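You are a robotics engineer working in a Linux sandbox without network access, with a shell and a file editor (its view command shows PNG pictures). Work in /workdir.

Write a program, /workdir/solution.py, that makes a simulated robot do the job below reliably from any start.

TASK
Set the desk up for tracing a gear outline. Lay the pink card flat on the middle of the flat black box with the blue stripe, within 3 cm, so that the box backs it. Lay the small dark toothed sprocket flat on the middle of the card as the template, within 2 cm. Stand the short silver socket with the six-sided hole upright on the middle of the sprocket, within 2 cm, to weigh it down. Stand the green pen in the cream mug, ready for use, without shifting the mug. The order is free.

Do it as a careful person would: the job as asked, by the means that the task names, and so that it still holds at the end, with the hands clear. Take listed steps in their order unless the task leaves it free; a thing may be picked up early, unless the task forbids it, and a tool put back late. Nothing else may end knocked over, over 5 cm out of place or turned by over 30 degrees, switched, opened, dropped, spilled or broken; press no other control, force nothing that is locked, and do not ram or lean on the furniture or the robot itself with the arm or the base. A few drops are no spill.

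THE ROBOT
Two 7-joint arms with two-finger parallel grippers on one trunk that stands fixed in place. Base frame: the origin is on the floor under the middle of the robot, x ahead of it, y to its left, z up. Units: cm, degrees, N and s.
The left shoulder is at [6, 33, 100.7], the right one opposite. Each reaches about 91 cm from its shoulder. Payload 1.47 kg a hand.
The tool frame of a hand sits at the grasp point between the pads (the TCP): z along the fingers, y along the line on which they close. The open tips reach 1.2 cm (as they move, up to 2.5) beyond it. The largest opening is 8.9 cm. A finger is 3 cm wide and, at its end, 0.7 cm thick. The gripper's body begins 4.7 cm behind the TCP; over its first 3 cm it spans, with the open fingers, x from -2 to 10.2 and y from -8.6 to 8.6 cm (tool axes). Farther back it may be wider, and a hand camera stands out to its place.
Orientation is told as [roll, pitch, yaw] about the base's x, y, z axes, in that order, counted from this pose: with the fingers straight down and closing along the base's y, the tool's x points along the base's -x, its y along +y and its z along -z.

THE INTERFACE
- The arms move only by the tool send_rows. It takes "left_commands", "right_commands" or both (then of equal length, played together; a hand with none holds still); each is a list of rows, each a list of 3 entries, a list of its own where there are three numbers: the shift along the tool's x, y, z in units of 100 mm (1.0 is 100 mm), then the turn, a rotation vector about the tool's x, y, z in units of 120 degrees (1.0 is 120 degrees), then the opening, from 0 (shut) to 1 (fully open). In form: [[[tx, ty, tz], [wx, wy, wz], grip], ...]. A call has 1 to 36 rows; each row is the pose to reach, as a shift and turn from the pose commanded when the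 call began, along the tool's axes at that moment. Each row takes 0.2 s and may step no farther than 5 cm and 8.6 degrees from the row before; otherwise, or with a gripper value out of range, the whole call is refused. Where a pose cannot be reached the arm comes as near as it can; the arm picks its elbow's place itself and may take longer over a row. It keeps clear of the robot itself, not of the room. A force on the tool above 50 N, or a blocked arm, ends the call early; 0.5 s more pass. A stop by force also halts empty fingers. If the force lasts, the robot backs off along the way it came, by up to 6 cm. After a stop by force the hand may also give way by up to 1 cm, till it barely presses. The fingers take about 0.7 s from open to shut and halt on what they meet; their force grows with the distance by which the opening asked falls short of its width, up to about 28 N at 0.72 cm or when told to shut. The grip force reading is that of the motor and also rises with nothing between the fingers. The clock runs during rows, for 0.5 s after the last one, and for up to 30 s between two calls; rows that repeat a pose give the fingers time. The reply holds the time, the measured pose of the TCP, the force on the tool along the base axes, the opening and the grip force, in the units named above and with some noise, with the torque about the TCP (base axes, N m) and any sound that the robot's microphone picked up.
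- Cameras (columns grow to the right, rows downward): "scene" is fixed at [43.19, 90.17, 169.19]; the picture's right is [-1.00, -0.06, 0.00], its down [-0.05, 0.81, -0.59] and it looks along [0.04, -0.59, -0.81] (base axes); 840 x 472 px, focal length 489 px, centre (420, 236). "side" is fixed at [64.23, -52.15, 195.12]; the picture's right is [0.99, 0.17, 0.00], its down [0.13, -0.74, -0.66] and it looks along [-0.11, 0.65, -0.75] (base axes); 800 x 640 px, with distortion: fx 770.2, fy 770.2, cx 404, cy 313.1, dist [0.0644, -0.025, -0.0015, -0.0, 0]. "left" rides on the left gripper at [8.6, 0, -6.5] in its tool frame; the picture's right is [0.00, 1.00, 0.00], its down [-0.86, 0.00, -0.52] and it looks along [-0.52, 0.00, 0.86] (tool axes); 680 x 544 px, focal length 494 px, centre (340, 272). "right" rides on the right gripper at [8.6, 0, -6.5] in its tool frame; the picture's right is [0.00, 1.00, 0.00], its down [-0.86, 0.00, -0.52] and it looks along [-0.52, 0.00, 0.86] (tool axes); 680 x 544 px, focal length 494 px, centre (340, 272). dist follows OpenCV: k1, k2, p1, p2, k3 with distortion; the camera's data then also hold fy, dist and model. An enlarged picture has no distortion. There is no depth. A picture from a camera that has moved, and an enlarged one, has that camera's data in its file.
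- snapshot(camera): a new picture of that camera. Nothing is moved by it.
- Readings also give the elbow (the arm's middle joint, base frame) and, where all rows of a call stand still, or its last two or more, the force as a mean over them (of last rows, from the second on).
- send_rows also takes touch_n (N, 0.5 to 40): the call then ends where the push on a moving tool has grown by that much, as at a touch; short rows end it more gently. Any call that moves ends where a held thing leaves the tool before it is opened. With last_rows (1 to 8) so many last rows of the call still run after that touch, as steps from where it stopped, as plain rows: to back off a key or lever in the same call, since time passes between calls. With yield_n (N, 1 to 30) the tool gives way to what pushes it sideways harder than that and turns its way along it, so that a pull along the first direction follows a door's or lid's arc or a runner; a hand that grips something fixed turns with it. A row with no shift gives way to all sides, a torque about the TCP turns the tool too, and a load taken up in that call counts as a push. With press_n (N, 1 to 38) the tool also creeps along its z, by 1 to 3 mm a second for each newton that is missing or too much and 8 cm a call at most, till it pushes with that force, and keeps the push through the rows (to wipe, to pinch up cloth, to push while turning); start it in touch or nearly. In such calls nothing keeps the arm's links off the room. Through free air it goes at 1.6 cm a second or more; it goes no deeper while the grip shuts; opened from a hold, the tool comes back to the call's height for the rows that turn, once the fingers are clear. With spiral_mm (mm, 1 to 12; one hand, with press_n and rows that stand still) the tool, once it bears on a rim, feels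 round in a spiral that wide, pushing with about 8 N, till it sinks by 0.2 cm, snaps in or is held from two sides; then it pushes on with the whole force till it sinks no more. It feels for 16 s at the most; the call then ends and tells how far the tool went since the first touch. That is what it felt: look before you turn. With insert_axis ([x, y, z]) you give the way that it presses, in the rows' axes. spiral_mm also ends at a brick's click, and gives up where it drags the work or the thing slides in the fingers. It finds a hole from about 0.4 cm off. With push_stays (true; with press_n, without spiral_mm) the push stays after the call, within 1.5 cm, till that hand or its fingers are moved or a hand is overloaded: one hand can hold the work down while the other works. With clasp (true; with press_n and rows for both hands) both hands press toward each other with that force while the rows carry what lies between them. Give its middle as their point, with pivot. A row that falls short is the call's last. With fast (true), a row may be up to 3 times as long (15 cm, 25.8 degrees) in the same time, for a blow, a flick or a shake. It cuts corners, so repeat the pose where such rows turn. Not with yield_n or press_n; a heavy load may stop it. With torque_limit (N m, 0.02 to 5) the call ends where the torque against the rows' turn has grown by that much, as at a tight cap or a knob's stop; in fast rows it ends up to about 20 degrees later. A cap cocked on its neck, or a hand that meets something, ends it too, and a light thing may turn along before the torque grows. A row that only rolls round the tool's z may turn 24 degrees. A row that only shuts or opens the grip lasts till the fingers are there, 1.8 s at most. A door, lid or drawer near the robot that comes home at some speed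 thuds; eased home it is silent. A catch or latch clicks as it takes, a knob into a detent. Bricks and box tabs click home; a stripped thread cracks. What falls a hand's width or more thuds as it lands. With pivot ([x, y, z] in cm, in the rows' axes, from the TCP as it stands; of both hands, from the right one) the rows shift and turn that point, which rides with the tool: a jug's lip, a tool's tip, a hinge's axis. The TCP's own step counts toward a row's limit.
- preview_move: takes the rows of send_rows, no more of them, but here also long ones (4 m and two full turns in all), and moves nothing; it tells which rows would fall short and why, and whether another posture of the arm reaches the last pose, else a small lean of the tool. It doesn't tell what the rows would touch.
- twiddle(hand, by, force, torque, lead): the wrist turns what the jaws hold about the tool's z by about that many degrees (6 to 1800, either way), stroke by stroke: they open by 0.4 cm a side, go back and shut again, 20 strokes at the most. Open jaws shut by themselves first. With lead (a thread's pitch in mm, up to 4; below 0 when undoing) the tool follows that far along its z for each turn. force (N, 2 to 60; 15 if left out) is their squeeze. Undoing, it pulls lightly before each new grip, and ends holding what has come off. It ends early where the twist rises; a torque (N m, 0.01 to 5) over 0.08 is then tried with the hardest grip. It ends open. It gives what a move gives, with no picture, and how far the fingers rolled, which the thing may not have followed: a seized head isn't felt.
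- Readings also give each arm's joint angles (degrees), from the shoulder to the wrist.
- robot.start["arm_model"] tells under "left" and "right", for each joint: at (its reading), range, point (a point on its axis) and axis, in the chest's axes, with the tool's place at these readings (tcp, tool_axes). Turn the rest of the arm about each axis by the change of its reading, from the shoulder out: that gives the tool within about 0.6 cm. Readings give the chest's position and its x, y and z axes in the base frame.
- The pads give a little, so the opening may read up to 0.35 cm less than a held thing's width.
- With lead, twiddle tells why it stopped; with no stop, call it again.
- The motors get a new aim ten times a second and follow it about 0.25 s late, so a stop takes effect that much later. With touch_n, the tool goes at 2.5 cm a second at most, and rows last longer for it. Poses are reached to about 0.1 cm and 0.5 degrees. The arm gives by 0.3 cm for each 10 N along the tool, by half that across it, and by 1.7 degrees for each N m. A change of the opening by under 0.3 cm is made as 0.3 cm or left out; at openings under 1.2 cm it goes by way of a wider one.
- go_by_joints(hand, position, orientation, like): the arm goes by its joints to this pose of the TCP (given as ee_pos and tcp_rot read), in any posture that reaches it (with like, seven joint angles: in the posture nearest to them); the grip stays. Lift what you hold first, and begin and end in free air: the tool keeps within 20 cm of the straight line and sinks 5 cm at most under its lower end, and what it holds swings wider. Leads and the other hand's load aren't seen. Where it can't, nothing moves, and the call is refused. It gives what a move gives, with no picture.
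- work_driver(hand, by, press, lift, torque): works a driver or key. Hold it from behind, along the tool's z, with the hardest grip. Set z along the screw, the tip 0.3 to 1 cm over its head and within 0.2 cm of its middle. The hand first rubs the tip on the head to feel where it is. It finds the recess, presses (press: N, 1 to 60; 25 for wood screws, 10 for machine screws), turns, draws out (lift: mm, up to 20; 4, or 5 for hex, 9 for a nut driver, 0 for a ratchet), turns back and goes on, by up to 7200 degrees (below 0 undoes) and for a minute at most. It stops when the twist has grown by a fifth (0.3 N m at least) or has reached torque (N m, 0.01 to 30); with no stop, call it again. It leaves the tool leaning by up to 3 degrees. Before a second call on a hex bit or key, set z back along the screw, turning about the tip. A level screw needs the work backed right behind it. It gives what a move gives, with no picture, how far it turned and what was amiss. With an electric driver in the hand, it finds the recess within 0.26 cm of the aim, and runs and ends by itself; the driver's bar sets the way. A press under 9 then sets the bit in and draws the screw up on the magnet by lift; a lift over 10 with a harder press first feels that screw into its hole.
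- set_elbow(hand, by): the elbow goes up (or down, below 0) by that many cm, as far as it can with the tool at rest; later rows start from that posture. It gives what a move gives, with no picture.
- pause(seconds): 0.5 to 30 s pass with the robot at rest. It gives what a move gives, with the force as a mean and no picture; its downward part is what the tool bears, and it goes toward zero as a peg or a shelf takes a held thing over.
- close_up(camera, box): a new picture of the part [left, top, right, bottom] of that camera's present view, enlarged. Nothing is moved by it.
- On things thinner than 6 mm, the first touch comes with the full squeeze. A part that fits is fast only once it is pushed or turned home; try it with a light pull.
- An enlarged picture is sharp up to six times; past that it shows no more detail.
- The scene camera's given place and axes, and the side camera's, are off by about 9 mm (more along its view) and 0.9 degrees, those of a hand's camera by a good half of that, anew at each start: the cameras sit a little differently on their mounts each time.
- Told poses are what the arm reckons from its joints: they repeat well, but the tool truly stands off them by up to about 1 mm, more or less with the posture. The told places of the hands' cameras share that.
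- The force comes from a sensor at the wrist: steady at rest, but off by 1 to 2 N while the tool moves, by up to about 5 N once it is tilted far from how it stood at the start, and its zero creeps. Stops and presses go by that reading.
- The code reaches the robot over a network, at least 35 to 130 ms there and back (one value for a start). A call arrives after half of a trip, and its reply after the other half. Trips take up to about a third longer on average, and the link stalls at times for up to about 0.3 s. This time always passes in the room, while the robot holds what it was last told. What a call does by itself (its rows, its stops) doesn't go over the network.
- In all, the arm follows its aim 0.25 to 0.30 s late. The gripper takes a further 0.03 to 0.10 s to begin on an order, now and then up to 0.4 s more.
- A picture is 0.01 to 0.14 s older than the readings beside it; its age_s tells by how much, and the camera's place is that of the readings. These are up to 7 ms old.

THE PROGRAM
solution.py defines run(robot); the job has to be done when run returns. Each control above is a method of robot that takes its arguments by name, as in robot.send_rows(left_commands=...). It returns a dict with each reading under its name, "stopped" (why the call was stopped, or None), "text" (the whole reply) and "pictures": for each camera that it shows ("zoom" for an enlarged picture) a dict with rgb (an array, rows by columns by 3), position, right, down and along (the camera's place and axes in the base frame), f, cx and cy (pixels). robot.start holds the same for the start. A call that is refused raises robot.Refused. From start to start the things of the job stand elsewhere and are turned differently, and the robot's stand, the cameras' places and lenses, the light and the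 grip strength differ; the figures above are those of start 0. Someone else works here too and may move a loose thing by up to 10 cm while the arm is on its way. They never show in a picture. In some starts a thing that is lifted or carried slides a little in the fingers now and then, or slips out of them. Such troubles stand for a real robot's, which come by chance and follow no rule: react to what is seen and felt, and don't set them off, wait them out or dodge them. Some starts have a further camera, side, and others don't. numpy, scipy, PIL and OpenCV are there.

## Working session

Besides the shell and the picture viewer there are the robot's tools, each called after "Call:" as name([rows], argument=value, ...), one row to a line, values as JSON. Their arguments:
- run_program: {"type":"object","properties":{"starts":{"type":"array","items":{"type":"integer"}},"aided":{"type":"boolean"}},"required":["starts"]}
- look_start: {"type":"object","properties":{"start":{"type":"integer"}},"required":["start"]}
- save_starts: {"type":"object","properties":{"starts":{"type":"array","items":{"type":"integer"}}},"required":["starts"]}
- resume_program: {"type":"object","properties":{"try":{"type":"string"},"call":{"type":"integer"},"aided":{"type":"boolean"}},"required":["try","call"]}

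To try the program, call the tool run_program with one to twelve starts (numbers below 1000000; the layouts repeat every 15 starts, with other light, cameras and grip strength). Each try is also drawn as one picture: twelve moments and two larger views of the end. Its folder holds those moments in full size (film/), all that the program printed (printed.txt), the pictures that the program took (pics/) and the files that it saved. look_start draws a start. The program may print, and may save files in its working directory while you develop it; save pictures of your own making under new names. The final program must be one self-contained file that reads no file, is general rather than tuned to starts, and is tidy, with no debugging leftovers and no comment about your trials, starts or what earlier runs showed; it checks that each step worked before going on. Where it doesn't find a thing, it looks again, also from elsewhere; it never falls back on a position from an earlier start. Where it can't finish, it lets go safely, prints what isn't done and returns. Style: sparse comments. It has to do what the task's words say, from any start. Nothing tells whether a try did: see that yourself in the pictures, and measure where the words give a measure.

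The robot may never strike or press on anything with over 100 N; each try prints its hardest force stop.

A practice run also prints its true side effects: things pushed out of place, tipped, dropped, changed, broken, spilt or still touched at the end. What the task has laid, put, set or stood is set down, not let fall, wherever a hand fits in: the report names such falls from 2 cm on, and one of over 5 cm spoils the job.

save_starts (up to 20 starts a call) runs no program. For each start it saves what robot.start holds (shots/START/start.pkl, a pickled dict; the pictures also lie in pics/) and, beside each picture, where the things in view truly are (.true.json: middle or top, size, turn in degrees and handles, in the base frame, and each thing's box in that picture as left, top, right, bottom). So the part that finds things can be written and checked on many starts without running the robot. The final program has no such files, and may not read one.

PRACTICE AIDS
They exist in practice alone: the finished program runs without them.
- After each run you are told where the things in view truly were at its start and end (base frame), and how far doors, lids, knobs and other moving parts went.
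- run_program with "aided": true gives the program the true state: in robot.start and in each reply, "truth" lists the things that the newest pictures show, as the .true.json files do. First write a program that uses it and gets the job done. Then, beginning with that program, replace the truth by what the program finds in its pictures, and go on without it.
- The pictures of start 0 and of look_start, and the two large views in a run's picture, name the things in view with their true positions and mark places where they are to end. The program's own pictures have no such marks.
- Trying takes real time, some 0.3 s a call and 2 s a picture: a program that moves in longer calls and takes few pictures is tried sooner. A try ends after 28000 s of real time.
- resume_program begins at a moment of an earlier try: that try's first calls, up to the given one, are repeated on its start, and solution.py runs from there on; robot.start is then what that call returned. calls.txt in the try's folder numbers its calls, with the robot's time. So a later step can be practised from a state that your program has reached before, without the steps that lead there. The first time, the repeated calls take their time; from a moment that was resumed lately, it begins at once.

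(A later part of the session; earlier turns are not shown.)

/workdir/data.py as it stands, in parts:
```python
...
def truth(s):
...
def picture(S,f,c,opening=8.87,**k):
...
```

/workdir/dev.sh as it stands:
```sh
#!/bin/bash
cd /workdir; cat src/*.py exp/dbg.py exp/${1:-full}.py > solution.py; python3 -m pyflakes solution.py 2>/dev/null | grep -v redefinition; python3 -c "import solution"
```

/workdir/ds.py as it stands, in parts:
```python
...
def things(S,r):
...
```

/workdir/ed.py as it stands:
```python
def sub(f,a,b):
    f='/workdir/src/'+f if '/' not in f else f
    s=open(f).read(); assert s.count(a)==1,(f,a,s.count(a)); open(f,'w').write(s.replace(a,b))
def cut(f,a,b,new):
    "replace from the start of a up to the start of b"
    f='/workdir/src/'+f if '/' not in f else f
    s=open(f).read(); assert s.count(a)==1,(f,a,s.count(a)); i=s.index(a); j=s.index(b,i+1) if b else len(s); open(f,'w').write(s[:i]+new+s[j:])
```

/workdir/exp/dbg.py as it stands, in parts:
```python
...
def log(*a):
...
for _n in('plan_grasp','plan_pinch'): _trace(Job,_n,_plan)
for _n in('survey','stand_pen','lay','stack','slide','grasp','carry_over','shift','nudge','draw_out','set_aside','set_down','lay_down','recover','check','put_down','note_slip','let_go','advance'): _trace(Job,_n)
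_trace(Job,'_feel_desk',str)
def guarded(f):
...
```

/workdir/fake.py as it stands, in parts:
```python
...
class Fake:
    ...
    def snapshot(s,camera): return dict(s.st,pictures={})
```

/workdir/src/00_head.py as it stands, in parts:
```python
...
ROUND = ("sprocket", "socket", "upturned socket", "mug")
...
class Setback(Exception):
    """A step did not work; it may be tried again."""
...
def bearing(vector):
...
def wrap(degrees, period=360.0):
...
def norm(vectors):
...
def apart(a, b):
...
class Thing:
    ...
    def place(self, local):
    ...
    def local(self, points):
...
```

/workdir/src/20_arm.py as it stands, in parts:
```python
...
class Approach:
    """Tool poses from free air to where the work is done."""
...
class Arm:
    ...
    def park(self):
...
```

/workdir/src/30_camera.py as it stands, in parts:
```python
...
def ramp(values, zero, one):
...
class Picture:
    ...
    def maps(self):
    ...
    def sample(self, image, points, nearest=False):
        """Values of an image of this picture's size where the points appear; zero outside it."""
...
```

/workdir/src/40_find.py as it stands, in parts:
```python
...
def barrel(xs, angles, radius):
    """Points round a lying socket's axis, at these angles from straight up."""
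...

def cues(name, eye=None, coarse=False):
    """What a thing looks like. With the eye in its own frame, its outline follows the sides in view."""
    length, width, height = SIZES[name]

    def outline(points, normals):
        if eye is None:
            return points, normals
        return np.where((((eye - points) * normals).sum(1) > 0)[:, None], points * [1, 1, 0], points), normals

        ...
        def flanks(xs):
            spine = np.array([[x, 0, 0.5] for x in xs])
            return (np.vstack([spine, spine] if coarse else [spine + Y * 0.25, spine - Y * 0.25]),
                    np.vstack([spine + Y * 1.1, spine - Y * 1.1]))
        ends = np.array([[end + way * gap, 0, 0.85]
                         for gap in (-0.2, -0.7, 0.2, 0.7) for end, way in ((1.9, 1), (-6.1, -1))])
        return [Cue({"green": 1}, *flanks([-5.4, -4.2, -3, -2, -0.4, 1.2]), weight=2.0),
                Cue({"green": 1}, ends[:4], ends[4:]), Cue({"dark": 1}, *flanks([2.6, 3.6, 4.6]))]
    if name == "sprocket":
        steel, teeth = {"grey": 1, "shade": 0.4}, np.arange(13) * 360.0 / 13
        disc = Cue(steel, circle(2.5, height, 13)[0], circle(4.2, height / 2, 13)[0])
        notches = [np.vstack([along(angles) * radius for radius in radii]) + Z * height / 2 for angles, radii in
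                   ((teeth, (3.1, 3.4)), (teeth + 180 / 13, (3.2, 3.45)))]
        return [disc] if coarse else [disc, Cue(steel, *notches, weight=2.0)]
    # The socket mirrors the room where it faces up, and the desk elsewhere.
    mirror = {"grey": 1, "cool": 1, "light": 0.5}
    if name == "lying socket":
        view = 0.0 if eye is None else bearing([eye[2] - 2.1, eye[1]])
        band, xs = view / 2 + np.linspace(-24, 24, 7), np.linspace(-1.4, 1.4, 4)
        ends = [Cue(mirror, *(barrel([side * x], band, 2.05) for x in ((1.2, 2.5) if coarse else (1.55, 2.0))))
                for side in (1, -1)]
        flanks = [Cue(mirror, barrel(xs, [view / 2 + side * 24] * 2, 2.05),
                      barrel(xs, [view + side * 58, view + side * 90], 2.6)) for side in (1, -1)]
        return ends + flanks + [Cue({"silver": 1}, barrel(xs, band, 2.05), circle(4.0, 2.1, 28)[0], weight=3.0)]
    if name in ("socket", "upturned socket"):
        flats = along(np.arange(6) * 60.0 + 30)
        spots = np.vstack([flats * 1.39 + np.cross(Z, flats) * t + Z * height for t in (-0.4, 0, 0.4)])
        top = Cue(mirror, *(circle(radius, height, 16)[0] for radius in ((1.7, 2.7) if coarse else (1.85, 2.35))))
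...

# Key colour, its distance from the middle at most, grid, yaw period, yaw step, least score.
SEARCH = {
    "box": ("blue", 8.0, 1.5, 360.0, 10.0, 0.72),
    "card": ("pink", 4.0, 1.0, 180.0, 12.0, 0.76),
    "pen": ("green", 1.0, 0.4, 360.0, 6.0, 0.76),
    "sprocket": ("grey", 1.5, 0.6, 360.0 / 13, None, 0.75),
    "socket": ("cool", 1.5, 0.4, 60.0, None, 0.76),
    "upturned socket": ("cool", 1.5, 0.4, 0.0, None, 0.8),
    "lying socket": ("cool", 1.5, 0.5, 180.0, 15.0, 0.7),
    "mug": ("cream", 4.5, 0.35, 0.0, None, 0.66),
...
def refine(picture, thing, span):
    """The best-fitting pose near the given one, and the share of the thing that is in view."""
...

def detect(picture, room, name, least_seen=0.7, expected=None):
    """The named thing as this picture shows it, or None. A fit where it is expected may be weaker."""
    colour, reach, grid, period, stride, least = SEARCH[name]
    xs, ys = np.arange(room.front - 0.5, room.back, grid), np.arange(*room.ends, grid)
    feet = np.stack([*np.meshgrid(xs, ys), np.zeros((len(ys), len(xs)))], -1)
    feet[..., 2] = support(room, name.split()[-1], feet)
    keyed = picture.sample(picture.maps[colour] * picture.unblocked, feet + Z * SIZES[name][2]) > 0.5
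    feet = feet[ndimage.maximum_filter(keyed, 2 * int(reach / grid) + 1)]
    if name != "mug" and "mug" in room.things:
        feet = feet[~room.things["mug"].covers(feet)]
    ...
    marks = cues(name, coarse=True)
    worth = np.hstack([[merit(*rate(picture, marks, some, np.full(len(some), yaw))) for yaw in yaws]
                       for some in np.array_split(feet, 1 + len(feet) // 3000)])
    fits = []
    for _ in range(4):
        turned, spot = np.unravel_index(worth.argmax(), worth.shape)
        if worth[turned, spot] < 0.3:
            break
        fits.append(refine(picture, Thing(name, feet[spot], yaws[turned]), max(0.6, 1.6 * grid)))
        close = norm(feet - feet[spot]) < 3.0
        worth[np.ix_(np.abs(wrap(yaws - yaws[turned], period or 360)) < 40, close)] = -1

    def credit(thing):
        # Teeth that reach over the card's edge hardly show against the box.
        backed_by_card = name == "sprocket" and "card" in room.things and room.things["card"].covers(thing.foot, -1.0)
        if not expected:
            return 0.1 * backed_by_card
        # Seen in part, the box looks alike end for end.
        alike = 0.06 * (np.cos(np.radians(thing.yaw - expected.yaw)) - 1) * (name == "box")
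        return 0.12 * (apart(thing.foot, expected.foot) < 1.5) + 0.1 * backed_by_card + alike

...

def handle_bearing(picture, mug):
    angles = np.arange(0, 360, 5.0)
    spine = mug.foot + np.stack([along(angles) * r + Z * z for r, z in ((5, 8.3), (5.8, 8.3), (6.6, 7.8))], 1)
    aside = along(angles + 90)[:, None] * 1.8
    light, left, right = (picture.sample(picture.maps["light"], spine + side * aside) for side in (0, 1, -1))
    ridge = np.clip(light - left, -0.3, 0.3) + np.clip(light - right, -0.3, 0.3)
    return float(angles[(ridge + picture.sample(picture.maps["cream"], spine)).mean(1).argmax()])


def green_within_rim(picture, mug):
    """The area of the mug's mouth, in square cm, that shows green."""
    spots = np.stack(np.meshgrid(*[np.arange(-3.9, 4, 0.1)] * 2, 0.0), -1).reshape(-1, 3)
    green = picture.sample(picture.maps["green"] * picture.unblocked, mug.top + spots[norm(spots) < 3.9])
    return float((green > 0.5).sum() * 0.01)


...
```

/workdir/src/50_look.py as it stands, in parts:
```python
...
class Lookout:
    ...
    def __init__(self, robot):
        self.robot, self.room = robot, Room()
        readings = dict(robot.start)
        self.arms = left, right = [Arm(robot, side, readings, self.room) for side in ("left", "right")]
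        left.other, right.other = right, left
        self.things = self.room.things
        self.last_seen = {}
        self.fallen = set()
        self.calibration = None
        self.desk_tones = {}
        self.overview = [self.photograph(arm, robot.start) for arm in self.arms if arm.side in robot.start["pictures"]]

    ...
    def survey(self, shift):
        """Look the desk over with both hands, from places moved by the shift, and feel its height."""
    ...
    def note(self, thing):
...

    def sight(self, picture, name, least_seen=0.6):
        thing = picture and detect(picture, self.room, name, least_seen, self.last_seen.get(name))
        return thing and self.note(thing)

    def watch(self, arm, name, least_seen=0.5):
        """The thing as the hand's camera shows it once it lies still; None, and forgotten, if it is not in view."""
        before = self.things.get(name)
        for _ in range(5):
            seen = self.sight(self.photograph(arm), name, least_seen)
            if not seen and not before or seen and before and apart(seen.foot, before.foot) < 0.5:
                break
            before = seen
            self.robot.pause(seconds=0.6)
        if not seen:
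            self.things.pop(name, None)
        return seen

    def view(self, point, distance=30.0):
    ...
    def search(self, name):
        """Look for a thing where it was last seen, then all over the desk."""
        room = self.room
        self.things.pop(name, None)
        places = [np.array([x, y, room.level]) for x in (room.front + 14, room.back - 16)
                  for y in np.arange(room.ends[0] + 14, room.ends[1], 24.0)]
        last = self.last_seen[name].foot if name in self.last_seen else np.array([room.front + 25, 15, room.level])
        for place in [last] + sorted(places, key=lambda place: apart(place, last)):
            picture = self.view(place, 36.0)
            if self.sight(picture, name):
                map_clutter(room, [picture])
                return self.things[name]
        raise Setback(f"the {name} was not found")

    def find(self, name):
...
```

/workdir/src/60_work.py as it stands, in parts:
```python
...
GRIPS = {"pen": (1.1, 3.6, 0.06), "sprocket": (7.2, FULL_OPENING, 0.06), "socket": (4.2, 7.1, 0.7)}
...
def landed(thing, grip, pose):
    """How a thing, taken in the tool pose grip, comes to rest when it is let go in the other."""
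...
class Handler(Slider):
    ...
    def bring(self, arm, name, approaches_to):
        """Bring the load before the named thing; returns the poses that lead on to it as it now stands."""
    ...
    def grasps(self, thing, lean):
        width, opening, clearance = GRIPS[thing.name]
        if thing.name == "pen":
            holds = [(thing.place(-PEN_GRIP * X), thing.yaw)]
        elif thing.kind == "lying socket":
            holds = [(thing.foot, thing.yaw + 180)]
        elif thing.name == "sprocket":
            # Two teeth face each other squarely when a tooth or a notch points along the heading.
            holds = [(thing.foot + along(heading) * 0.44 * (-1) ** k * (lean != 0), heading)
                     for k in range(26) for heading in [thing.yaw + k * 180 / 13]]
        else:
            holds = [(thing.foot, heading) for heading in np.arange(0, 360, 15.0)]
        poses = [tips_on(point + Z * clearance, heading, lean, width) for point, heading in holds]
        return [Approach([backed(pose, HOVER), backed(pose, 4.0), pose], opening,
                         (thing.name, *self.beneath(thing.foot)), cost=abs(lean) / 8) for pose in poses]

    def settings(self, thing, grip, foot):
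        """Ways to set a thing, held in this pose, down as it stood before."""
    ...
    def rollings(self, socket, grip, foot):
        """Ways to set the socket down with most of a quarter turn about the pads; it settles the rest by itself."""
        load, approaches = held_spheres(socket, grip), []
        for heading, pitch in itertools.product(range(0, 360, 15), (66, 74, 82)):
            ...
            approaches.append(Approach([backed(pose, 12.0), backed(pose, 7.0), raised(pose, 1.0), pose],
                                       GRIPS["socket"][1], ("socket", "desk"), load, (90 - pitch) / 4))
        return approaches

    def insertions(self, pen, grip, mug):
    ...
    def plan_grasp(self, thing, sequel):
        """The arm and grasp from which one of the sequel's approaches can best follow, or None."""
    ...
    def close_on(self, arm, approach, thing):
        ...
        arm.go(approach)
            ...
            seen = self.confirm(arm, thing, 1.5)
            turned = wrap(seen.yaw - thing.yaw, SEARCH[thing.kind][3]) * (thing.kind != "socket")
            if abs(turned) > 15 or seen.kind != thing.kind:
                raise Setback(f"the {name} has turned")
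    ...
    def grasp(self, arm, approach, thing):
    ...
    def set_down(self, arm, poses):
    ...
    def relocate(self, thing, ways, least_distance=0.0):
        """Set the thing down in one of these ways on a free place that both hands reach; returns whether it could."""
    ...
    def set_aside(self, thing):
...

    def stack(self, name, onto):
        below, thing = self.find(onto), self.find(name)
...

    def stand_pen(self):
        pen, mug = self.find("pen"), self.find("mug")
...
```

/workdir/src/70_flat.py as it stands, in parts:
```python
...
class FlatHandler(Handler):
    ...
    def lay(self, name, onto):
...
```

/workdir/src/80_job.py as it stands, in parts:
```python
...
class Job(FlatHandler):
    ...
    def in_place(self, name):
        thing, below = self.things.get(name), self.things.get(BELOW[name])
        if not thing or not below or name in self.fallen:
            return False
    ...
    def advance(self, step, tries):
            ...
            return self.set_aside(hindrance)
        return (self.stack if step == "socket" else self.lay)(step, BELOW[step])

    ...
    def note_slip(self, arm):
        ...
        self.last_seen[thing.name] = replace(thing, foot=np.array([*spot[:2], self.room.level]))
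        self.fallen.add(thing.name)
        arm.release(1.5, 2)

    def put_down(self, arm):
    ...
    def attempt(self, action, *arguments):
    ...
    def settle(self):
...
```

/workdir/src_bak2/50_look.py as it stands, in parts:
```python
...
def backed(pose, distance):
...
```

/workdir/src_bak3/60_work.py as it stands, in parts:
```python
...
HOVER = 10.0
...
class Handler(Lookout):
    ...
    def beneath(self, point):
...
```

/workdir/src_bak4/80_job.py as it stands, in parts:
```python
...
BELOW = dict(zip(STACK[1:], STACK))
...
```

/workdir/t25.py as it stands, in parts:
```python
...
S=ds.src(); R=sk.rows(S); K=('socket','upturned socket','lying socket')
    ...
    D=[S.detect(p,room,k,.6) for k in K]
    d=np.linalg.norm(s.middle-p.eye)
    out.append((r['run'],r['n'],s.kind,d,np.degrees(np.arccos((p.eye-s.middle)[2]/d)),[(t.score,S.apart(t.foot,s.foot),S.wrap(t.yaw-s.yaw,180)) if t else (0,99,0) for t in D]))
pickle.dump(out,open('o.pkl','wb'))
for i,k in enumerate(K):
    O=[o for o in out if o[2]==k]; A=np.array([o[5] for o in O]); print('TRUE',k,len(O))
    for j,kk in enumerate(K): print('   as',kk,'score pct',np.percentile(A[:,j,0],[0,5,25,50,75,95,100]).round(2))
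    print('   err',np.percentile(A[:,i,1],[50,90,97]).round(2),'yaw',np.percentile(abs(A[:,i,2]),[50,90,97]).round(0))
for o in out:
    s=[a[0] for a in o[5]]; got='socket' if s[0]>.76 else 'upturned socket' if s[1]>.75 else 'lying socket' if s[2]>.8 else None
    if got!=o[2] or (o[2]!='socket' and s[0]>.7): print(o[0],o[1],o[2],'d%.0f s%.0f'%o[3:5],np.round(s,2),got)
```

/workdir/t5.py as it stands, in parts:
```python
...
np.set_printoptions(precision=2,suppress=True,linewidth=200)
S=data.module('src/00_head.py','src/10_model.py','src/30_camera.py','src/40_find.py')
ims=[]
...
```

View /workdir/m.png

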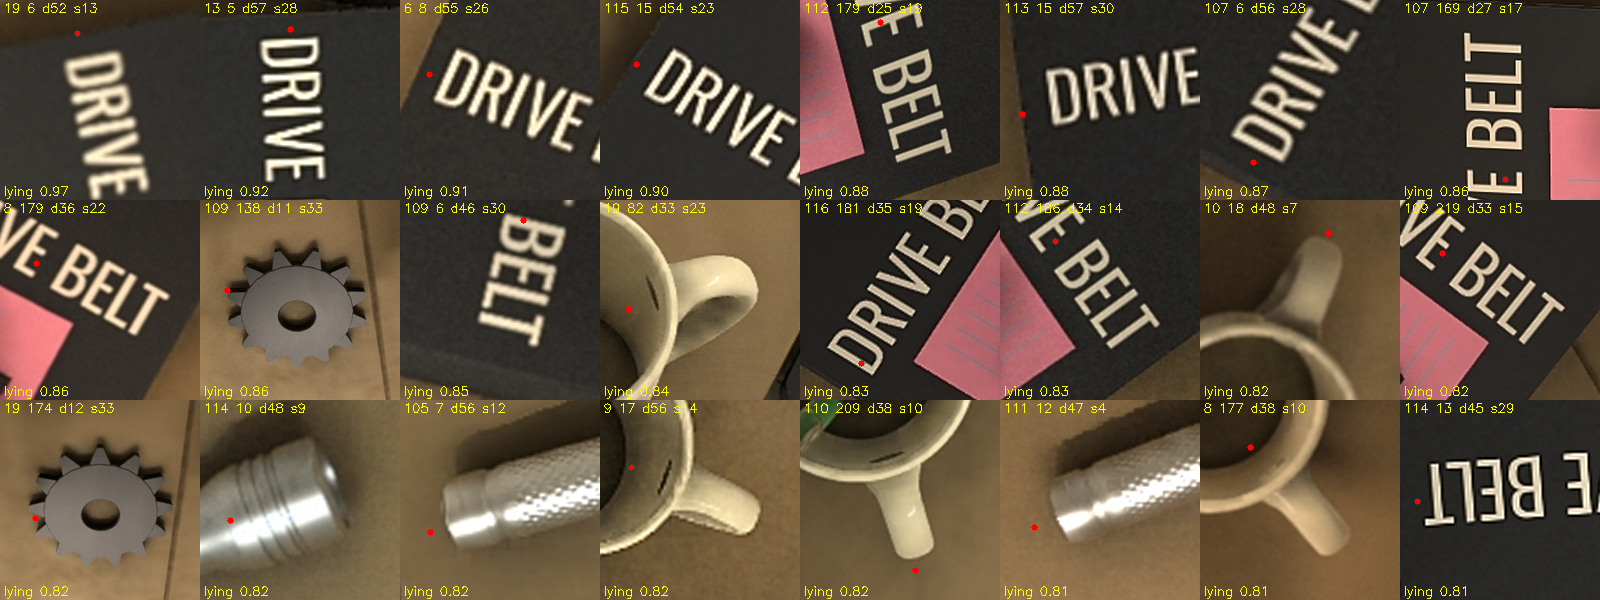

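```bash
cd /workdir && python3 - <<'EOF'
from ed import *
F='40_find.py'
sub(F,'''        fits.append(refine(picture, Thing(name, feet[spot], yaws[turned]), max(0.6, 1.6 * grid)))
''','''        thing, seen = refine(picture, Thing(name, feet[spot], yaws[turned]), max(0.6, 1.6 * grid))
        if name == "lying socket":
            thing = replace(thing, yaw=mouth_bearing(picture, thing, expected),
                            score=thing.score - 0.25 * (1 - streaks(picture, thing)))
        fits.append((thing, seen))
''')
sub(F,'''def green_within_rim''','''def streaks(picture, socket):
    """How clearly the reflections run along a lying socket's axis, from 0 to 1."""
    eye = socket.local(picture.eye)
    points = barrel(np.linspace(-0.8, 0.8, 5), bearing([eye[2] - 2.1, eye[1]]) / 2 + np.linspace(-33, 33, 7), 2.05)
    light = picture.sample(picture.maps["light"], socket.place(points)).reshape(5, 7)
    lengthwise, crosswise = (np.median(np.abs(np.diff(light, axis=axis))) for axis in (0, 1))
    return float(ramp(lengthwise / (crosswise + 1e-3), 1.0, 0.5))


def mouth_bearing(picture, socket, expected):
    """Where a lying socket's mouth points: by the hole if an end is in view, else as it was expected."""
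    eye = socket.local(picture.eye)
    if abs(eye[0]) - 1.8 < 0.25 * norm(eye):
        return expected.yaw + wrap(socket.yaw - expected.yaw, 180) if expected else socket.yaw
    hole, rim = (socket.place(barrel([1.8 * np.sign(eye[0])], np.arange(60, 301, 20), radius)) for radius in (0.9, 1.8))
    hollow = any(np.median(picture.sample(picture.maps[key], hole) - picture.sample(picture.maps[key], rim)) > step
                 for key, step in (("cool", 0.3), ("shade", 0.2)))
    return socket.yaw + 180 * (hollow != (eye[0] > 0))


def green_within_rim''')
EOF
python3 - <<'EOF'
s=open('/workdir/t25.py').read()
s=s.replace("    d=np.linalg.norm(s.middle-p.eye)\n","""    d=np.linalg.norm(s.middle-p.eye)
    if s.kind==K[2] and D[2]:
        e=s.local(p.eye); vis=abs(e[0])-1.8>.27*np.linalg.norm(e)
        if vis: V.append(abs(S.wrap(D[2].yaw-s.yaw))<45)
        if vis and not V[-1]: print('MOUTH',r['run'],r['n'],e.round(0),round(S.wrap(D[2].yaw-s.yaw)))
""").replace("out=[]\n","out=[];V=[]\n").replace("pickle.dump","print('mouth',sum(V),len(V));pickle.dump").replace(" or (o[2]!='socket' and s[0]>.7)","")
open('/workdir/t25.py','w').write(s)
EOF
export OMP_NUM_THREADS=1; python3 t25.py > o1.txt & python3 t26.py; wait; cat o1.txt
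```

```text
HARD 192 [(0.54, 0.4, 20), (0.58, 0.5, 0), (0.95, 0.2, 54)]
HARD 196 [(0.64, 0.1, -30), (0.58, 12.3, 0), (1.0, 0.3, 48)]
HARD 243 [(0.6, 0.3, 30), (0.55, 0.6, 0), (0.98, 0.1, 59)]
HARD 247 [(0.61, 0.1, -25), (0.55, 12.1, 0), (0.98, 0.3, 46)]
upturned socket 164 [0.4  0.48 0.55 0.65 0.79]
lying socket 164 [0.55 0.66 0.73 0.82 0.86]
MOUTH 034_start109 90 [-9. -0. 11.] 176
MOUTH 034_start109 176 [-19.   2.  24.] 90
MOUTH 034_start109 179 [-8.  4. 15.] 98
mouth 89 92
TRUE socket 99
   as socket score pct [0.32 0.73 0.95 1.   1.   1.   1.  ]
   as upturned socket score pct [0.45 0.5  0.54 0.63 0.67 0.7  0.83]
   as lying socket score pct [0.48 0.63 0.73 0.8  0.87 0.91 0.98]
   err [0.16 0.35 0.42] yaw [59. 70. 89.]
TRUE upturned socket 23
   as socket score pct [0.5  0.51 0.52 0.52 0.55 0.62 0.63]
   as upturned socket score pct [0.74 0.84 0.92 0.99 0.99 1.   1.  ]
   as lying socket score pct [0.73 0.74 0.89 0.97 0.99 1.   1.  ]
   err [0.2  0.45 0.53] yaw [24. 90. 90.]
TRUE lying socket 185
   as socket score pct [0.38 0.46 0.5  0.56 0.6  0.69 0.75]
   as upturned socket score pct [0.   0.34 0.39 0.43 0.48 0.56 0.79]
   as lying socket score pct [0.72 0.79 0.93 0.98 1.   1.   1.  ]
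   err [0.2  0.4  0.56] yaw [ 1. 10. 20.]
033_start1 32 socket d20 s43 [0.72 0.64 0.82] lying socket
033_start1 85 lying socket d15 s3 [0.49 0.39 0.79] None
033_start1 180 lying socket d18 s2 [0.56 0.44 0.75] None
033_start1 192 lying socket d19 s41 [0.53 0.44 0.8 ] None
033_start107 68 lying socket d30 s35 [0.53 0.79 1.  ] upturned socket
033_start107 85 lying socket d21 s45 [0.44 0.54 0.78] None
033_start107 121 socket d21 s41 [0.76 0.61 0.88] lying socket
033_start107 174 lying socket d34 s44 [0.44 0.76 0.94] upturned socket
033_start114 57 lying socket d31 s20 [0.5  0.38 0.75] None
033_start114 59 lying socket d19 s5 [0.5  0.44 0.75] None
033_start114 85 lying socket d15 s12 [0.51 0.47 0.79] None
033_start114 164 lying socket d36 s5 [0.5  0.43 0.75] None
033_start114 190 lying socket d24 s54 [0.71 0.39 0.72] None
033_start5 15 socket d58 s22 [0.32 0.45 0.48] None
033_start5 56 lying socket d20 s18 [0.49 0.47 0.77] None
033_start5 154 lying socket d35 s6 [0.58 0.49 0.78] None
034_start0 118 upturned socket d16 s25 [0.51 0.74 0.78] None
034_start106 31 socket d19 s44 [0.65 0.62 0.84] lying socket
034_start106 33 socket d19 s44 [0.65 0.61 0.75] None
034_start106 35 socket d19 s44 [0.64 0.64 0.82] lying socket
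034_start109 8 socket d65 s34 [0.73 0.54 0.8 ] lying socket
034_start109 156 lying socket d20 s32 [0.54 0.51 0.75] None
```

```bash
cd /workdir && python3 - <<'EOF'
from ed import *
F='40_find.py'
sub(F,'thing.score - 0.25 * (1 - streaks','thing.score - 0.12 * (1 - streaks')
sub(F,'1e-3), 1.0, 0.5))','1e-3), 1.2, 0.7))')
sub(F,'(1.55, 2.0))))','(1.6, 1.95))))')
s=open('/workdir/t25.py').read()
s=s[:s.index("for o in out:\n    s=[a")]+'''for o in out:
    s=np.array([a[0] for a in o[5]]); m=s-[.76,.78,.88]; got=K[m.argmax()] if m.max()>0 else None
    if got!=o[2] or (got==K[2] and abs(o[5][2][2])>12): print(o[0],o[1],o[2],'d%.0f s%.0f'%o[3:5],np.round(s,2),got,round(o[5][2][2]))
'''
open('/workdir/t25.py','w').write(s)
EOF
export OMP_NUM_THREADS=1; python3 t25.py > o1.txt & python3 t26.py; wait; cat o1.txt
```

```text
HARD 192 [(0.54, 0.4, 20), (0.58, 0.5, 0), (0.96, 0.2, 54)]
HARD 196 [(0.64, 0.1, -30), (0.58, 12.3, 0), (1.0, 0.3, 48)]
HARD 243 [(0.6, 0.3, 30), (0.55, 0.6, 0), (0.98, 0.1, 58)]
HARD 247 [(0.61, 0.1, -25), (0.55, 12.1, 0), (0.98, 0.3, 46)]
upturned socket 164 [0.4  0.48 0.55 0.65 0.79]
lying socket 164 [0.62 0.71 0.77 0.81 0.84]
MOUTH 034_start109 90 [-9. -0. 11.] 176
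mouth 91 92
TRUE socket 99
   as socket score pct [0.32 0.73 0.95 1.   1.   1.   1.  ]
   as upturned socket score pct [0.45 0.5  0.54 0.63 0.67 0.7  0.83]
   as lying socket score pct [0.56 0.69 0.78 0.82 0.89 0.95 0.99]
   err [0.16 0.35 0.42] yaw [59. 70. 89.]
TRUE upturned socket 23
   as socket score pct [0.5  0.51 0.52 0.52 0.55 0.62 0.63]
   as upturned socket score pct [0.74 0.84 0.92 0.99 0.99 1.   1.  ]
   as lying socket score pct [0.76 0.78 0.9  0.92 0.94 0.99 0.99]
   err [0.2  0.45 0.53] yaw [24. 90. 90.]
TRUE lying socket 185
   as socket score pct [0.38 0.46 0.5  0.56 0.6  0.69 0.75]
   as upturned socket score pct [0.   0.34 0.39 0.43 0.48 0.56 0.79]
   as lying socket score pct [0.8  0.9  0.95 1.   1.   1.   1.  ]
   err [0.2  0.39 0.56] yaw [ 1.  4. 14.]
033_start1 32 socket d20 s43 [0.72 0.64 0.79] None -42
033_start1 175 lying socket d35 s4 [0.47 0.41 0.94] lying socket 18
033_start1 180 lying socket d18 s2 [0.56 0.44 0.88] None -1
033_start107 121 socket d21 s41 [0.76 0.61 0.9 ] lying socket 12
033_start114 59 lying socket d19 s5 [0.5  0.44 0.88] None -2
033_start114 61 lying socket d34 s25 [0.56 0.38 0.91] lying socket 19
033_start114 80 lying socket d23 s52 [0.75 0.44 0.8 ] None 11
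033_start114 166 lying socket d29 s5 [0.48 0.48 0.93] lying socket 19
033_start5 15 socket d58 s22 [0.32 0.45 0.56] None 54
033_start5 58 lying socket d33 s25 [0.54 0.42 0.9 ] lying socket 19
033_start5 80 lying socket d15 s13 [0.51 0.51 0.94] lying socket 19
034_start0 118 upturned socket d16 s25 [0.51 0.74 0.78] None -28
034_start0 188 lying socket d14 s55 [0.48 0.33 0.88] None 0
034_start106 31 socket d19 s44 [0.65 0.62 0.82] None -55
034_start106 33 socket d19 s44 [0.65 0.61 0.81] None -86
034_start106 35 socket d19 s44 [0.64 0.64 0.82] None -84
034_start109 8 socket d65 s34 [0.73 0.54 0.84] None -55
034_start109 156 lying socket d20 s32 [0.54 0.51 0.88] None 0
034_start109 188 lying socket d13 s9 [0.44 0.31 0.94] lying socket -19
034_start8 125 upturned socket d18 s36 [0.52 0.84 0.98] lying socket -28
```

```bash
cd /workdir && python3 - <<'EOF'
from ed import *
import re
F='40_find.py'
sub(F,'("cool", 1.5, 0.4, 0.0, None, 0.8)','("cool", 1.5, 0.4, 0.0, None, 0.78)')
sub(F,'("cool", 1.5, 0.5, 180.0, 15.0, 0.7)','("cool", 1.5, 0.5, 180.0, 30.0, 0.86)')
s=open('src/'+F).read()
i=s.index('def cues('); j=s.index('# Key colour'); s=s[:i]+re.sub(r'\bname\b','kind',s[i:j])+s[j:]
i=s.index('def detect('); j=s.index('def handle_bearing'); b=re.sub(r'\bname\b','kind',s[i:j])
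b=b.replace('The named thing as this picture shows it','A thing of this kind as the picture shows it')
b=b.replace('        if not expected:\n','        if not expected or expected.kind != kind:\n')
s=s[:i]+b+s[j:]; open('src/'+F,'w').write(s)
L='50_look.py'
sub(L,'''        self.fallen = set()
''','''        self.fallen, self.once_lost = set(), set()
        self.misses = []
''')
cut(L,'    def sight(','    def watch(','''    def sight(self, picture, name, least_seen=0.6):
        """Note the thing if the picture shows it. One that was once lost may have tumbled over."""
        kinds = [kind for kind in SEARCH if kind.endswith(name)] if name in self.once_lost else [name]
        found = [picture and detect(picture, self.room, kind, least_seen, self.last_seen.get(name)) for kind in kinds]
        thing = max(filter(None, found), key=lambda thing: thing.score - SEARCH[thing.kind][-1], default=None)
        return thing and self.note(thing)

''')
sub(L,'''        if not seen:
            self.things.pop(name, None)
        return seen
''','''        if not seen and name in self.things:
            place = self.things.pop(name).foot
            if any(apart(place, missed) < 1.5 for missed in self.misses):
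                arm.shunned.append(arm.joints)
            self.misses.append(place)
        return seen
''')
sub(L,'''        raise Setback(f"the {name} was not found")''','''        self.once_lost.add(name)
        raise Setback(f"the {name} was not found")''')
J='80_job.py'
sub(J,'''        self.fallen.add(thing.name)
''','''        self.fallen.add(thing.name)
        self.once_lost.add(thing.name)
''')
sub(J,'if not thing or not below or name in self.fallen:','if not thing or not below or thing.kind != name or name in self.fallen:')
sub(J,'return (self.stack if step == "socket" else self.lay)(step, BELOW[step])','return self.stand_socket() if step == "socket" else self.lay(step, BELOW[step])')
W='60_work.py'
cut(W,'    def stack(self','    def stand_pen','''    def stand_socket(self):
        sprocket, socket = self.find("sprocket"), self.find("socket")
        if socket.kind != "socket":
            return self.relocate(socket, self.rollings) or self.set_aside(socket)
        plan = self.plan_grasp(socket, lambda grip: self.settings(socket, grip, sprocket.top))
        if not plan:
            return self.set_aside(socket)
        arm = plan[0]
        self.grasp(*plan, socket)
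        self.set_down(arm, self.bring(arm, "sprocket", lambda sprocket: self.settings(*arm.held, sprocket.top)))

''')
sub(W,'''            holds = [(thing.foot, thing.yaw + 180)]
''','''            holds = [(thing.foot, thing.yaw + 180), (thing.foot, thing.yaw)]
''')
sub(W,'''        return [Approach([backed(pose, HOVER), backed(pose, 4.0), pose], opening,
                         (thing.name, *self.beneath(thing.foot)), cost=abs(lean) / 8) for pose in poses]
''','''        grasps = [Approach([backed(pose, HOVER), backed(pose, 4.0), pose], opening,
                           (thing.name, *self.beneath(thing.foot)), cost=abs(lean) / 8) for pose in poses]
        if thing.kind == "lying socket":
            # Only with the camera on the mouth's side can it be stood up at once.
            grasps[1].cost += 15
        return grasps
''')
sub(W,'''                                       GRIPS["socket"][1], ("socket", "desk"), load, (90 - pitch) / 4))
        return approaches
''','''                                       GRIPS["socket"][1], ("socket", "desk"), load, (90 - pitch) / 4))
        return [] if landed(socket, grip, pose).kind == "upturned socket" else approaches
''')
sub(W,'''            turned = wrap(seen.yaw - thing.yaw, SEARCH[thing.kind][3]) * (thing.kind != "socket")
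''','''            if name == "sprocket":
                turned = wrap(seen.yaw - thing.yaw, 360 / 13)
            else:
                turned = 0.0 if thing.kind in ROUND else wrap(seen.yaw - thing.yaw)
''')
EOF
sed -i "s/'stand_pen','lay','stack'/'stand_pen','lay','stand_socket','relocate'/" exp/dbg.py; sed -i 's/\[.76,.78,.88\]/[.76,.78,.86]/' t25.py; OMP_NUM_THREADS=1 python3 t25.py; cat exp/r1.py exp/r2.py; grep -n "left the tool" -A4 runs/032_start114/calls.txt | cut -c1-200; sed -n 183,192p runs/032_start114/calls.txt | cut -c1-160
```

```text
MOUTH 034_start109 90 [-9. -0. 11.] 178
mouth 91 92
TRUE socket 99
   as socket score pct [0.32 0.73 0.95 1.   1.   1.   1.  ]
   as upturned socket score pct [0.45 0.5  0.54 0.63 0.67 0.7  0.83]
   as lying socket score pct [0.58 0.69 0.77 0.81 0.88 0.96 0.99]
   err [0.16 0.35 0.42] yaw [59. 70. 89.]
TRUE upturned socket 23
   as socket score pct [0.5  0.51 0.52 0.52 0.55 0.62 0.63]
   as upturned socket score pct [0.74 0.84 0.92 0.99 0.99 1.   1.  ]
   as lying socket score pct [0.72 0.74 0.87 0.92 0.94 0.98 0.98]
   err [0.2  0.45 0.53] yaw [24. 90. 90.]
TRUE lying socket 185
   as socket score pct [0.38 0.46 0.5  0.56 0.6  0.69 0.75]
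   as upturned socket score pct [0.   0.34 0.39 0.43 0.48 0.56 0.79]
   as lying socket score pct [0.78 0.9  0.95 1.   1.   1.   1.  ]
   err [0.19 0.39 0.51] yaw [1. 4. 5.]
033_start1 32 socket d20 s43 [0.72 0.64 0.8 ] None -42
033_start107 121 socket d21 s41 [0.76 0.61 0.87] lying socket 63
033_start114 80 lying socket d23 s52 [0.75 0.44 0.78] None 85
033_start5 15 socket d58 s22 [0.32 0.45 0.58] None 66
034_start0 115 upturned socket d32 s44 [0.51 0.84 0.94] lying socket 70
034_start0 118 upturned socket d16 s25 [0.51 0.74 0.77] None -26
034_start106 31 socket d19 s44 [0.65 0.62 0.76] None 56
034_start106 33 socket d19 s44 [0.65 0.61 0.76] None 51
034_start106 35 socket d19 s44 [0.64 0.64 0.76] None 56
034_start109 8 socket d65 s34 [0.73 0.54 0.82] None -42
034_start8 125 upturned socket d18 s36 [0.52 0.84 0.97] lying socket 6
def again(job,f,*a):
    for _ in range(4):
        try: return f(*a)
        except Setback as e:
            print('setback',str(e)[:90]); job.recover()
            if any(arm.held for arm in job.arms): raise
@guarded
def run(robot):
    job=Job(robot)
    job.survey(); log(job.things, job.room.front, job.room.back, job.room.ends)
    for _ in range(3):
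        if not job.room.pen_in_mug: again(job,job.stand_pen)
    for _ in range(6):
        if apart(job.find('card').foot,job.find('box').foot)>2: again(job,job.lay_card)
    for a,b in(('sprocket','card'),('socket','sprocket')):
        for _ in range(2):
            again(job,job.stack,a,b)
            if apart(job.last_seen[a].foot,job.last_seen[b].foot)<2: break
        job.things[a]=job.last_seen[a]
        p=job.view(job.last_seen[a].top,26)
    for n in STACK: job.sight(p,n)
    for arm in job.arms: arm.park()
@guarded
def run(robot):
    import pickle
    st=pickle.load(open('/workdir/shots/0/start.pkl','rb')); log(list(robot.start))
    robot.start={**st,**robot.start}
    job=Job(robot); arm=job.arms[0]; arm.grip=0
    def show(): t=robot.truth['index card']; log('      card',t['centre'],t['yaw'],t['tilt'])
    arm.feel(raised(arm.pose,-2.5),2.0,0.15); show()
    for o in (1.5,3,5,7,8.87):
        arm.play([(*arm.commanded,g) for g in np.linspace(arm.grip,o/8.87,4)[1:]]); show()
    robot.snapshot(camera='left')
    arm.feel(raised(arm.pose,-4),2.0,0.2); show()
    robot.snapshot(camera='left')
    arm.move(raised(arm.pose,0.2))
    d=arm.pose[1][:,2]*[1,1,0]; d/=norm(d)
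    for k in range(4):
        arm.move((arm.commanded[0]-d*1.0,arm.commanded[1]),stride=0.5); show()
    robot.snapshot(camera='left')
    arm.move(backed(arm.commanded,8)); show()
    robot.snapshot(camera='left')
183 324.8 s send_rows
184 326.0 s send_rows
185 327.9 s go_by_joints
186 329.2 s go_by_joints
187 330.1 s send_rows
188 331.1 s send_rows
189 332.7 s send_rows
190 335.3 s go_by_joints
191 336.9 s send_rows
192 337.0 s snapshot
```

```bash
cd /workdir && cat > exp/roll2.py <<'EOF'
def _run(robot):
    J=Job(robot); J.survey(np.zeros(3))
    def go(f):
        if not J.attempt(f): J.settle(); return False
        return True
    J.once_lost.add('socket')
    want='upturned socket' if int(J.find('box').foot[0])%2 else 'lying socket'
    def tumble():
        s=J.find('socket')
        if s.kind=='lying socket':
            global landed
            keep=J.sight
            def flipped(*a):
                t=keep(*a)
                return J.note(replace(t,yaw=t.yaw+180)) if t and t.kind=='lying socket' else t
            J.sight=flipped
            try: J.relocate(J.note(replace(s,yaw=s.yaw+180)),J.rollings)
            finally: J.sight=keep
        else: J.relocate(s,J.rollings)
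    for _ in range(5):
        go(tumble)
        robot.snapshot(camera='scene')
        if round(robot.truth['socket']['tilt']/90)=={'lying socket':1,'upturned socket':2}[want]: break
    print('tumbled',robot.truth['socket']['tilt']); log('TUMBLED')
    s=J.last_seen['socket']; J.things.pop('socket',None); J.last_seen['socket']=Thing('socket',s.foot+[5,4,0])
    for a in J.arms: a.park()
    for n in range(10):
        if J.in_place('socket'): break
        go(J.stand_socket)
    print('turns',n,robot.truth['socket']['tilt'])
    for a in J.arms: a.park()
run=guarded(_run)
EOF
./dev.sh roll2
```

```text
(no output)
```

Call:
run_program(starts=[2,3,6,8,10,106,111,112], aided=true)

```text
start 2: the program ran to its end; ended at 249 s after 176 calls; force stops 0; side effects: none; picture: runs/035_start2/film.png
truly, at the start (base frame, cm): index card middle [38.1, 2.9, 82.1], turned -86.0 degrees; drive belt box middle [75.2, 1.4, 84.0], turned -18.0 degrees; thirteen-tooth sprocket middle [66.8, -22.9, 82.3], turned -48.0 degrees; socket middle [79.3, 31.7, 83.8], turned 18.0 degrees; pen middle [47.7, -0.2, 82.5], turned -81.0 degrees; mug middle [50.0, 28.5, 86.7], turned 58.0 degrees
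truly, at the end (base frame, cm): index card middle [38.1, 2.9, 82.1], turned -86.0 degrees; drive belt box middle [75.2, 1.4, 84.0], turned -18.0 degrees; thirteen-tooth sprocket middle [66.8, -22.9, 82.3], turned -48.0 degrees; socket middle [66.7, -23.0, 84.4], turned 42.0 degrees; pen middle [47.7, -0.2, 82.5], turned -81.0 degrees; mug middle [50.0, 28.5, 86.7], turned 58.0 degrees
truly, parts that move: radio volume knob turns from 0 (shut) to 270 (open) degrees: 0 at the start, 0 to 0 on the way, 0 at the end; key cabinet door turns from 0 (shut) to 105 (open) degrees: 0 at the start, 0 to 0 on the way, 0 at the end; radio tuning knob turns from 0 (shut) to 270 (open) degrees: 0 at the start, 0 to 0 on the way, 0 at the end
tumbled 164
Setback: the socket slipped
Setback: the socket slipped
turns 4 0

start 3: the program ran to its end; ended at 123 s after 64 calls; force stops 0; side effects: none; picture: runs/035_start3/film.png
truly, at the start (base frame, cm): index card middle [39.5, -17.6, 82.1], turned -86.0 degrees; drive belt box middle [60.7, -3.9, 84.0], turned -17.0 degrees; thirteen-tooth sprocket middle [61.6, -28.9, 82.3], turned 37.0 degrees; socket middle [80.4, 4.6, 83.8], turned -49.0 degrees; pen middle [33.9, -2.1, 82.5], turned -125.0 degrees; mug middle [57.9, 35.6, 86.7], turned -173.0 degrees
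truly, at the end (base frame, cm): index card middle [39.5, -17.6, 82.1], turned -86.0 degrees; drive belt box middle [60.7, -3.9, 84.0], turned -17.0 degrees; thirteen-tooth sprocket middle [61.6, -28.9, 82.3], turned 37.0 degrees; socket middle [61.9, -29.0, 84.4], turned -73.0 degrees; pen middle [33.9, -2.1, 82.5], turned -125.0 degrees; mug middle [57.9, 35.6, 86.7], turned -173.0 degrees
truly, parts that move: key cabinet door turns from 0 (shut) to 105 (open) degrees: 0 at the start, 0 to 0 on the way, 0 at the end; radio volume knob turns from 0 (shut) to 270 (open) degrees: 0 at the start, 0 to 0 on the way, 0 at the end; radio tuning knob turns from 0 (shut) to 270 (open) degrees: 0 at the start, 0 to 0 on the way, 0 at the end
tumbled 0
turns 1 0

start 6: the program ran to its end; ended at 241 s after 164 calls; force stops 0; side effects: none; picture: runs/035_start6/film.png
truly, at the start (base frame, cm): index card middle [29.5, 8.1, 82.1], turned -86.0 degrees; drive belt box middle [64.0, 7.1, 84.0], turned -100.0 degrees; thirteen-tooth sprocket middle [44.4, -37.9, 82.3], turned -117.0 degrees; socket middle [64.6, 42.2, 83.8], turned 127.0 degrees; pen middle [45.1, 7.4, 82.5], turned 94.0 degrees; mug middle [51.8, 43.3, 86.7], turned -149.0 degrees; ring binder middle [65.0, 55.0, 97.9], turned -90.0 degrees
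truly, at the end (base frame, cm): index card middle [29.5, 8.1, 82.1], turned -86.0 degrees; drive belt box middle [64.0, 7.1, 84.0], turned -100.0 degrees; thirteen-tooth sprocket middle [44.4, -37.9, 82.3], turned -117.0 degrees; socket middle [44.4, -37.7, 84.4], turned -83.0 degrees; pen middle [45.1, 7.4, 82.5], turned 94.0 degrees; mug middle [51.8, 43.3, 86.7], turned -149.0 degrees
truly, parts that move: radio volume knob turns from 0 (shut) to 270 (open) degrees: 0 at the start, 0 to 0 on the way, 0 at the end; key cabinet door turns from 0 (shut) to 105 (open) degrees: 0 at the start, 0 to 0 on the way, 0 at the end; heater fan turns from 0 (shut) to 360 (open) degrees: 0 at the start, 0 to 0 on the way, 0 at the end; desk chest top drawer slides from 0 (shut) to 416 (open) mm: 0 at the start, 0 to 0 on the way, 0 at the end; desk chest second drawer slides from 0 (shut) to 416 (open) mm: 0 at the start, 0 to 0 on the way, 0 at the end; radio tuning knob turns from 0 (shut) to 270 (open) degrees: 0 at the start, 0 to 0 on the way, 0 at the end; gasket chest top drawer slides from 0 (shut) to 384 (open) mm: 0 at the start, 0 to 0 on the way, 0 at the end; gasket chest second drawer slides from 0 (shut) to 384 (open) mm: 0 at the start, 0 to 0 on the way, 0 at the end
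tumbled 180
Setback: the socket has turned
Setback: the socket has turned
turns 5 0

start 8: the program ran to its end; ended at 248 s after 169 calls; force stops 0; side effects: none; picture: runs/035_start8/film.png
truly, at the start (base frame, cm): index card middle [41.8, 28.6, 82.1], turned -86.0 degrees; drive belt box middle [77.4, 18.6, 84.0], turned -91.0 degrees; thirteen-tooth sprocket middle [49.9, -13.9, 82.3], turned -51.0 degrees; socket middle [78.5, 50.7, 83.8], turned -91.0 degrees; pen middle [49.7, -1.7, 82.5], turned 16.0 degrees; mug middle [59.7, 51.2, 86.7], turned -49.0 degrees
truly, at the end (base frame, cm): index card middle [41.8, 28.6, 82.1], turned -86.0 degrees; drive belt box middle [77.4, 18.6, 84.0], turned -91.0 degrees; thirteen-tooth sprocket middle [49.9, -13.9, 82.3], turned -51.0 degrees; socket middle [50.1, -13.9, 84.4], turned -125.0 degrees; pen middle [49.7, -1.7, 82.5], turned 16.0 degrees; mug middle [59.7, 51.2, 86.7], turned -49.0 degrees
truly, parts that move: key cabinet door turns from 0 (shut) to 105 (open) degrees: 0 at the start, 0 to 0 on the way, 0 at the end
tumbled 180
Setback: the socket slipped
Setback: the socket has turned
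Setback: the socket has turned
turns 5 0

start 10: the program ran to its end; ended at 231 s after 157 calls; force stops 0; side effects: none; picture: runs/035_start10/film.png
truly, at the start (base frame, cm): index card middle [33.8, 27.7, 82.1], turned -86.0 degrees; drive belt box middle [71.1, 14.9, 84.0], turned -132.0 degrees; thirteen-tooth sprocket middle [80.0, -14.9, 82.3], turned -32.0 degrees; socket middle [73.0, 46.1, 83.8], turned 112.0 degrees; pen middle [43.5, 15.8, 82.5], turned -113.0 degrees; mug middle [37.6, 47.5, 86.7], turned -4.0 degrees
truly, at the end (base frame, cm): index card middle [33.8, 27.7, 82.1], turned -86.0 degrees; drive belt box middle [71.1, 14.9, 84.0], turned -132.0 degrees; thirteen-tooth sprocket middle [80.0, -14.9, 82.3], turned -32.0 degrees; socket middle [79.8, -15.1, 84.4], turned 33.0 degrees; pen middle [43.5, 15.8, 82.5], turned -113.0 degrees; mug middle [37.6, 47.5, 86.7], turned -4.0 degrees
truly, parts that move: radio volume knob turns from 0 (shut) to 270 (open) degrees: 0 at the start, 0 to 0 on the way, 0 at the end; radio tuning knob turns from 0 (shut) to 270 (open) degrees: 0 at the start, 0 to 0 on the way, 0 at the end; key cabinet door turns from 0 (shut) to 105 (open) degrees: 0 at the start, 0 to 0 on the way, 0 at the end; desk chest top drawer slides from 0 (shut) to 416 (open) mm: 0 at the start, 0 to 0 on the way, 0 at the end; desk chest second drawer slides from 0 (shut) to 416 (open) mm: 0 at the start, 0 to 0 on the way, 0 at the end
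tumbled 180
turns 3 0

start 106: the program ran to its end; ended at 178 s after 113 calls; force stops 0; side effects: none; picture: runs/035_start106/film.png
truly, at the start (base frame, cm): index card middle [30.6, 0.2, 82.1], turned -86.0 degrees; drive belt box middle [56.3, -16.7, 84.0], turned -176.0 degrees; thirteen-tooth sprocket middle [36.9, -27.3, 82.3], turned 124.0 degrees; socket middle [77.8, 3.6, 83.8], turned 89.0 degrees; pen middle [33.2, -17.1, 82.5], turned 26.0 degrees; mug middle [34.6, 32.6, 86.7], turned -152.0 degrees
truly, at the end (base frame, cm): index card middle [30.6, 0.2, 82.1], turned -86.0 degrees; drive belt box middle [56.3, -16.7, 84.0], turned -176.0 degrees; thirteen-tooth sprocket middle [36.9, -27.3, 82.3], turned 124.0 degrees; socket middle [37.1, -27.4, 84.4], turned -65.0 degrees; pen middle [33.2, -17.1, 82.5], turned 26.0 degrees; mug middle [34.6, 32.6, 86.7], turned -152.0 degrees
truly, parts that move: key cabinet door turns from 0 (shut) to 105 (open) degrees: 0 at the start, 0 to 0 on the way, 0 at the end; radio volume knob turns from 0 (shut) to 270 (open) degrees: 0 at the start, 0 to 0 on the way, 0 at the end; radio tuning knob turns from 0 (shut) to 270 (open) degrees: 0 at the start, 0 to 0 on the way, 0 at the end
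tumbled 90
turns 2 0

start 111: the program ran to its end; ended at 275 s after 186 calls; force stops 0; side effects: none; picture: runs/035_start111/film.png
truly, at the start (base frame, cm): index card middle [29.5, 8.1, 82.1], turned -86.0 degrees; drive belt box middle [64.0, 7.1, 84.0], turned -100.0 degrees; thirteen-tooth sprocket middle [44.4, -37.9, 82.3], turned -117.0 degrees; socket middle [64.6, 42.2, 83.8], turned 127.0 degrees; pen middle [45.1, 7.4, 82.5], turned 94.0 degrees; mug middle [51.8, 43.3, 86.7], turned -149.0 degrees; ring binder middle [65.0, 55.0, 97.9], turned -90.0 degrees; key cabinet door middle [76.6, 24.9, 143.0], turned to 0.0 degrees (shut 0.0, open 105.0)
truly, at the end (base frame, cm): index card middle [29.5, 8.1, 82.1], turned -86.0 degrees; drive belt box middle [64.0, 7.1, 84.0], turned -100.0 degrees; thirteen-tooth sprocket middle [44.4, -37.9, 82.3], turned -117.0 degrees; socket middle [44.5, -38.1, 84.4], turned 122.0 degrees; pen middle [45.1, 7.4, 82.5], turned 94.0 degrees; mug middle [51.8, 43.3, 86.7], turned -149.0 degrees
truly, parts that move: key cabinet door turns from 0 (shut) to 105 (open) degrees: 0 at the start, 0 to 0 on the way, 0 at the end; radio volume knob turns from 0 (shut) to 270 (open) degrees: 0 at the start, 0 to 0 on the way, 0 at the end; heater fan turns from 0 (shut) to 360 (open) degrees: 0 at the start, 0 to 0 on the way, 0 at the end; desk chest top drawer slides from 0 (shut) to 416 (open) mm: 0 at the start, 0 to 0 on the way, 0 at the end; desk chest second drawer slides from 0 (shut) to 416 (open) mm: 0 at the start, 0 to 0 on the way, 0 at the end; radio tuning knob turns from 0 (shut) to 270 (open) degrees: 0 at the start, 0 to 0 on the way, 0 at the end
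tumbled 164
Setback: the socket is no longer where it was
Setback: the socket is no longer where it was
turns 5 0

start 112: the program ran to its end; ended at 217 s after 145 calls; force stops 0; side effects: none; picture: runs/035_start112/film.png
truly, at the start (base frame, cm): index card middle [47.6, -12.8, 82.1], turned -86.0 degrees; drive belt box middle [70.1, -9.6, 84.0], turned -114.0 degrees; thirteen-tooth sprocket middle [45.4, -36.0, 82.3], turned 95.0 degrees; socket middle [58.6, 7.4, 83.8], turned -112.0 degrees; pen middle [56.4, -33.5, 82.5], turned 92.0 degrees; mug middle [44.4, 33.2, 86.7], turned -35.0 degrees
truly, at the end (base frame, cm): index card middle [47.6, -12.8, 82.1], turned -86.0 degrees; drive belt box middle [70.1, -9.6, 84.0], turned -114.0 degrees; thirteen-tooth sprocket middle [45.4, -36.0, 82.3], turned 95.0 degrees; socket middle [45.4, -36.2, 84.4], turned -30.0 degrees; pen middle [56.4, -33.5, 82.5], turned 92.0 degrees; mug middle [44.4, 33.2, 86.7], turned -35.0 degrees
truly, parts that move: key cabinet door turns from 0 (shut) to 105 (open) degrees: 0 at the start, 0 to 0 on the way, 0 at the end; radio volume knob turns from 0 (shut) to 270 (open) degrees: 0 at the start, 0 to 0 on the way, 0 at the end; radio tuning knob turns from 0 (shut) to 270 (open) degrees: 0 at the start, 0 to 0 on the way, 0 at the end
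tumbled 90
Setback: the socket has turned
Setback: the socket is no longer where it was
Setback: the socket slipped
turns 5 0
```

Call:
save_starts(starts=[114])

```text
shots/114: start.pkl, pics/000_scene.true.json, pics/000_right.true.json, pics/000_left.true.json, pics/000_side.true.json
```

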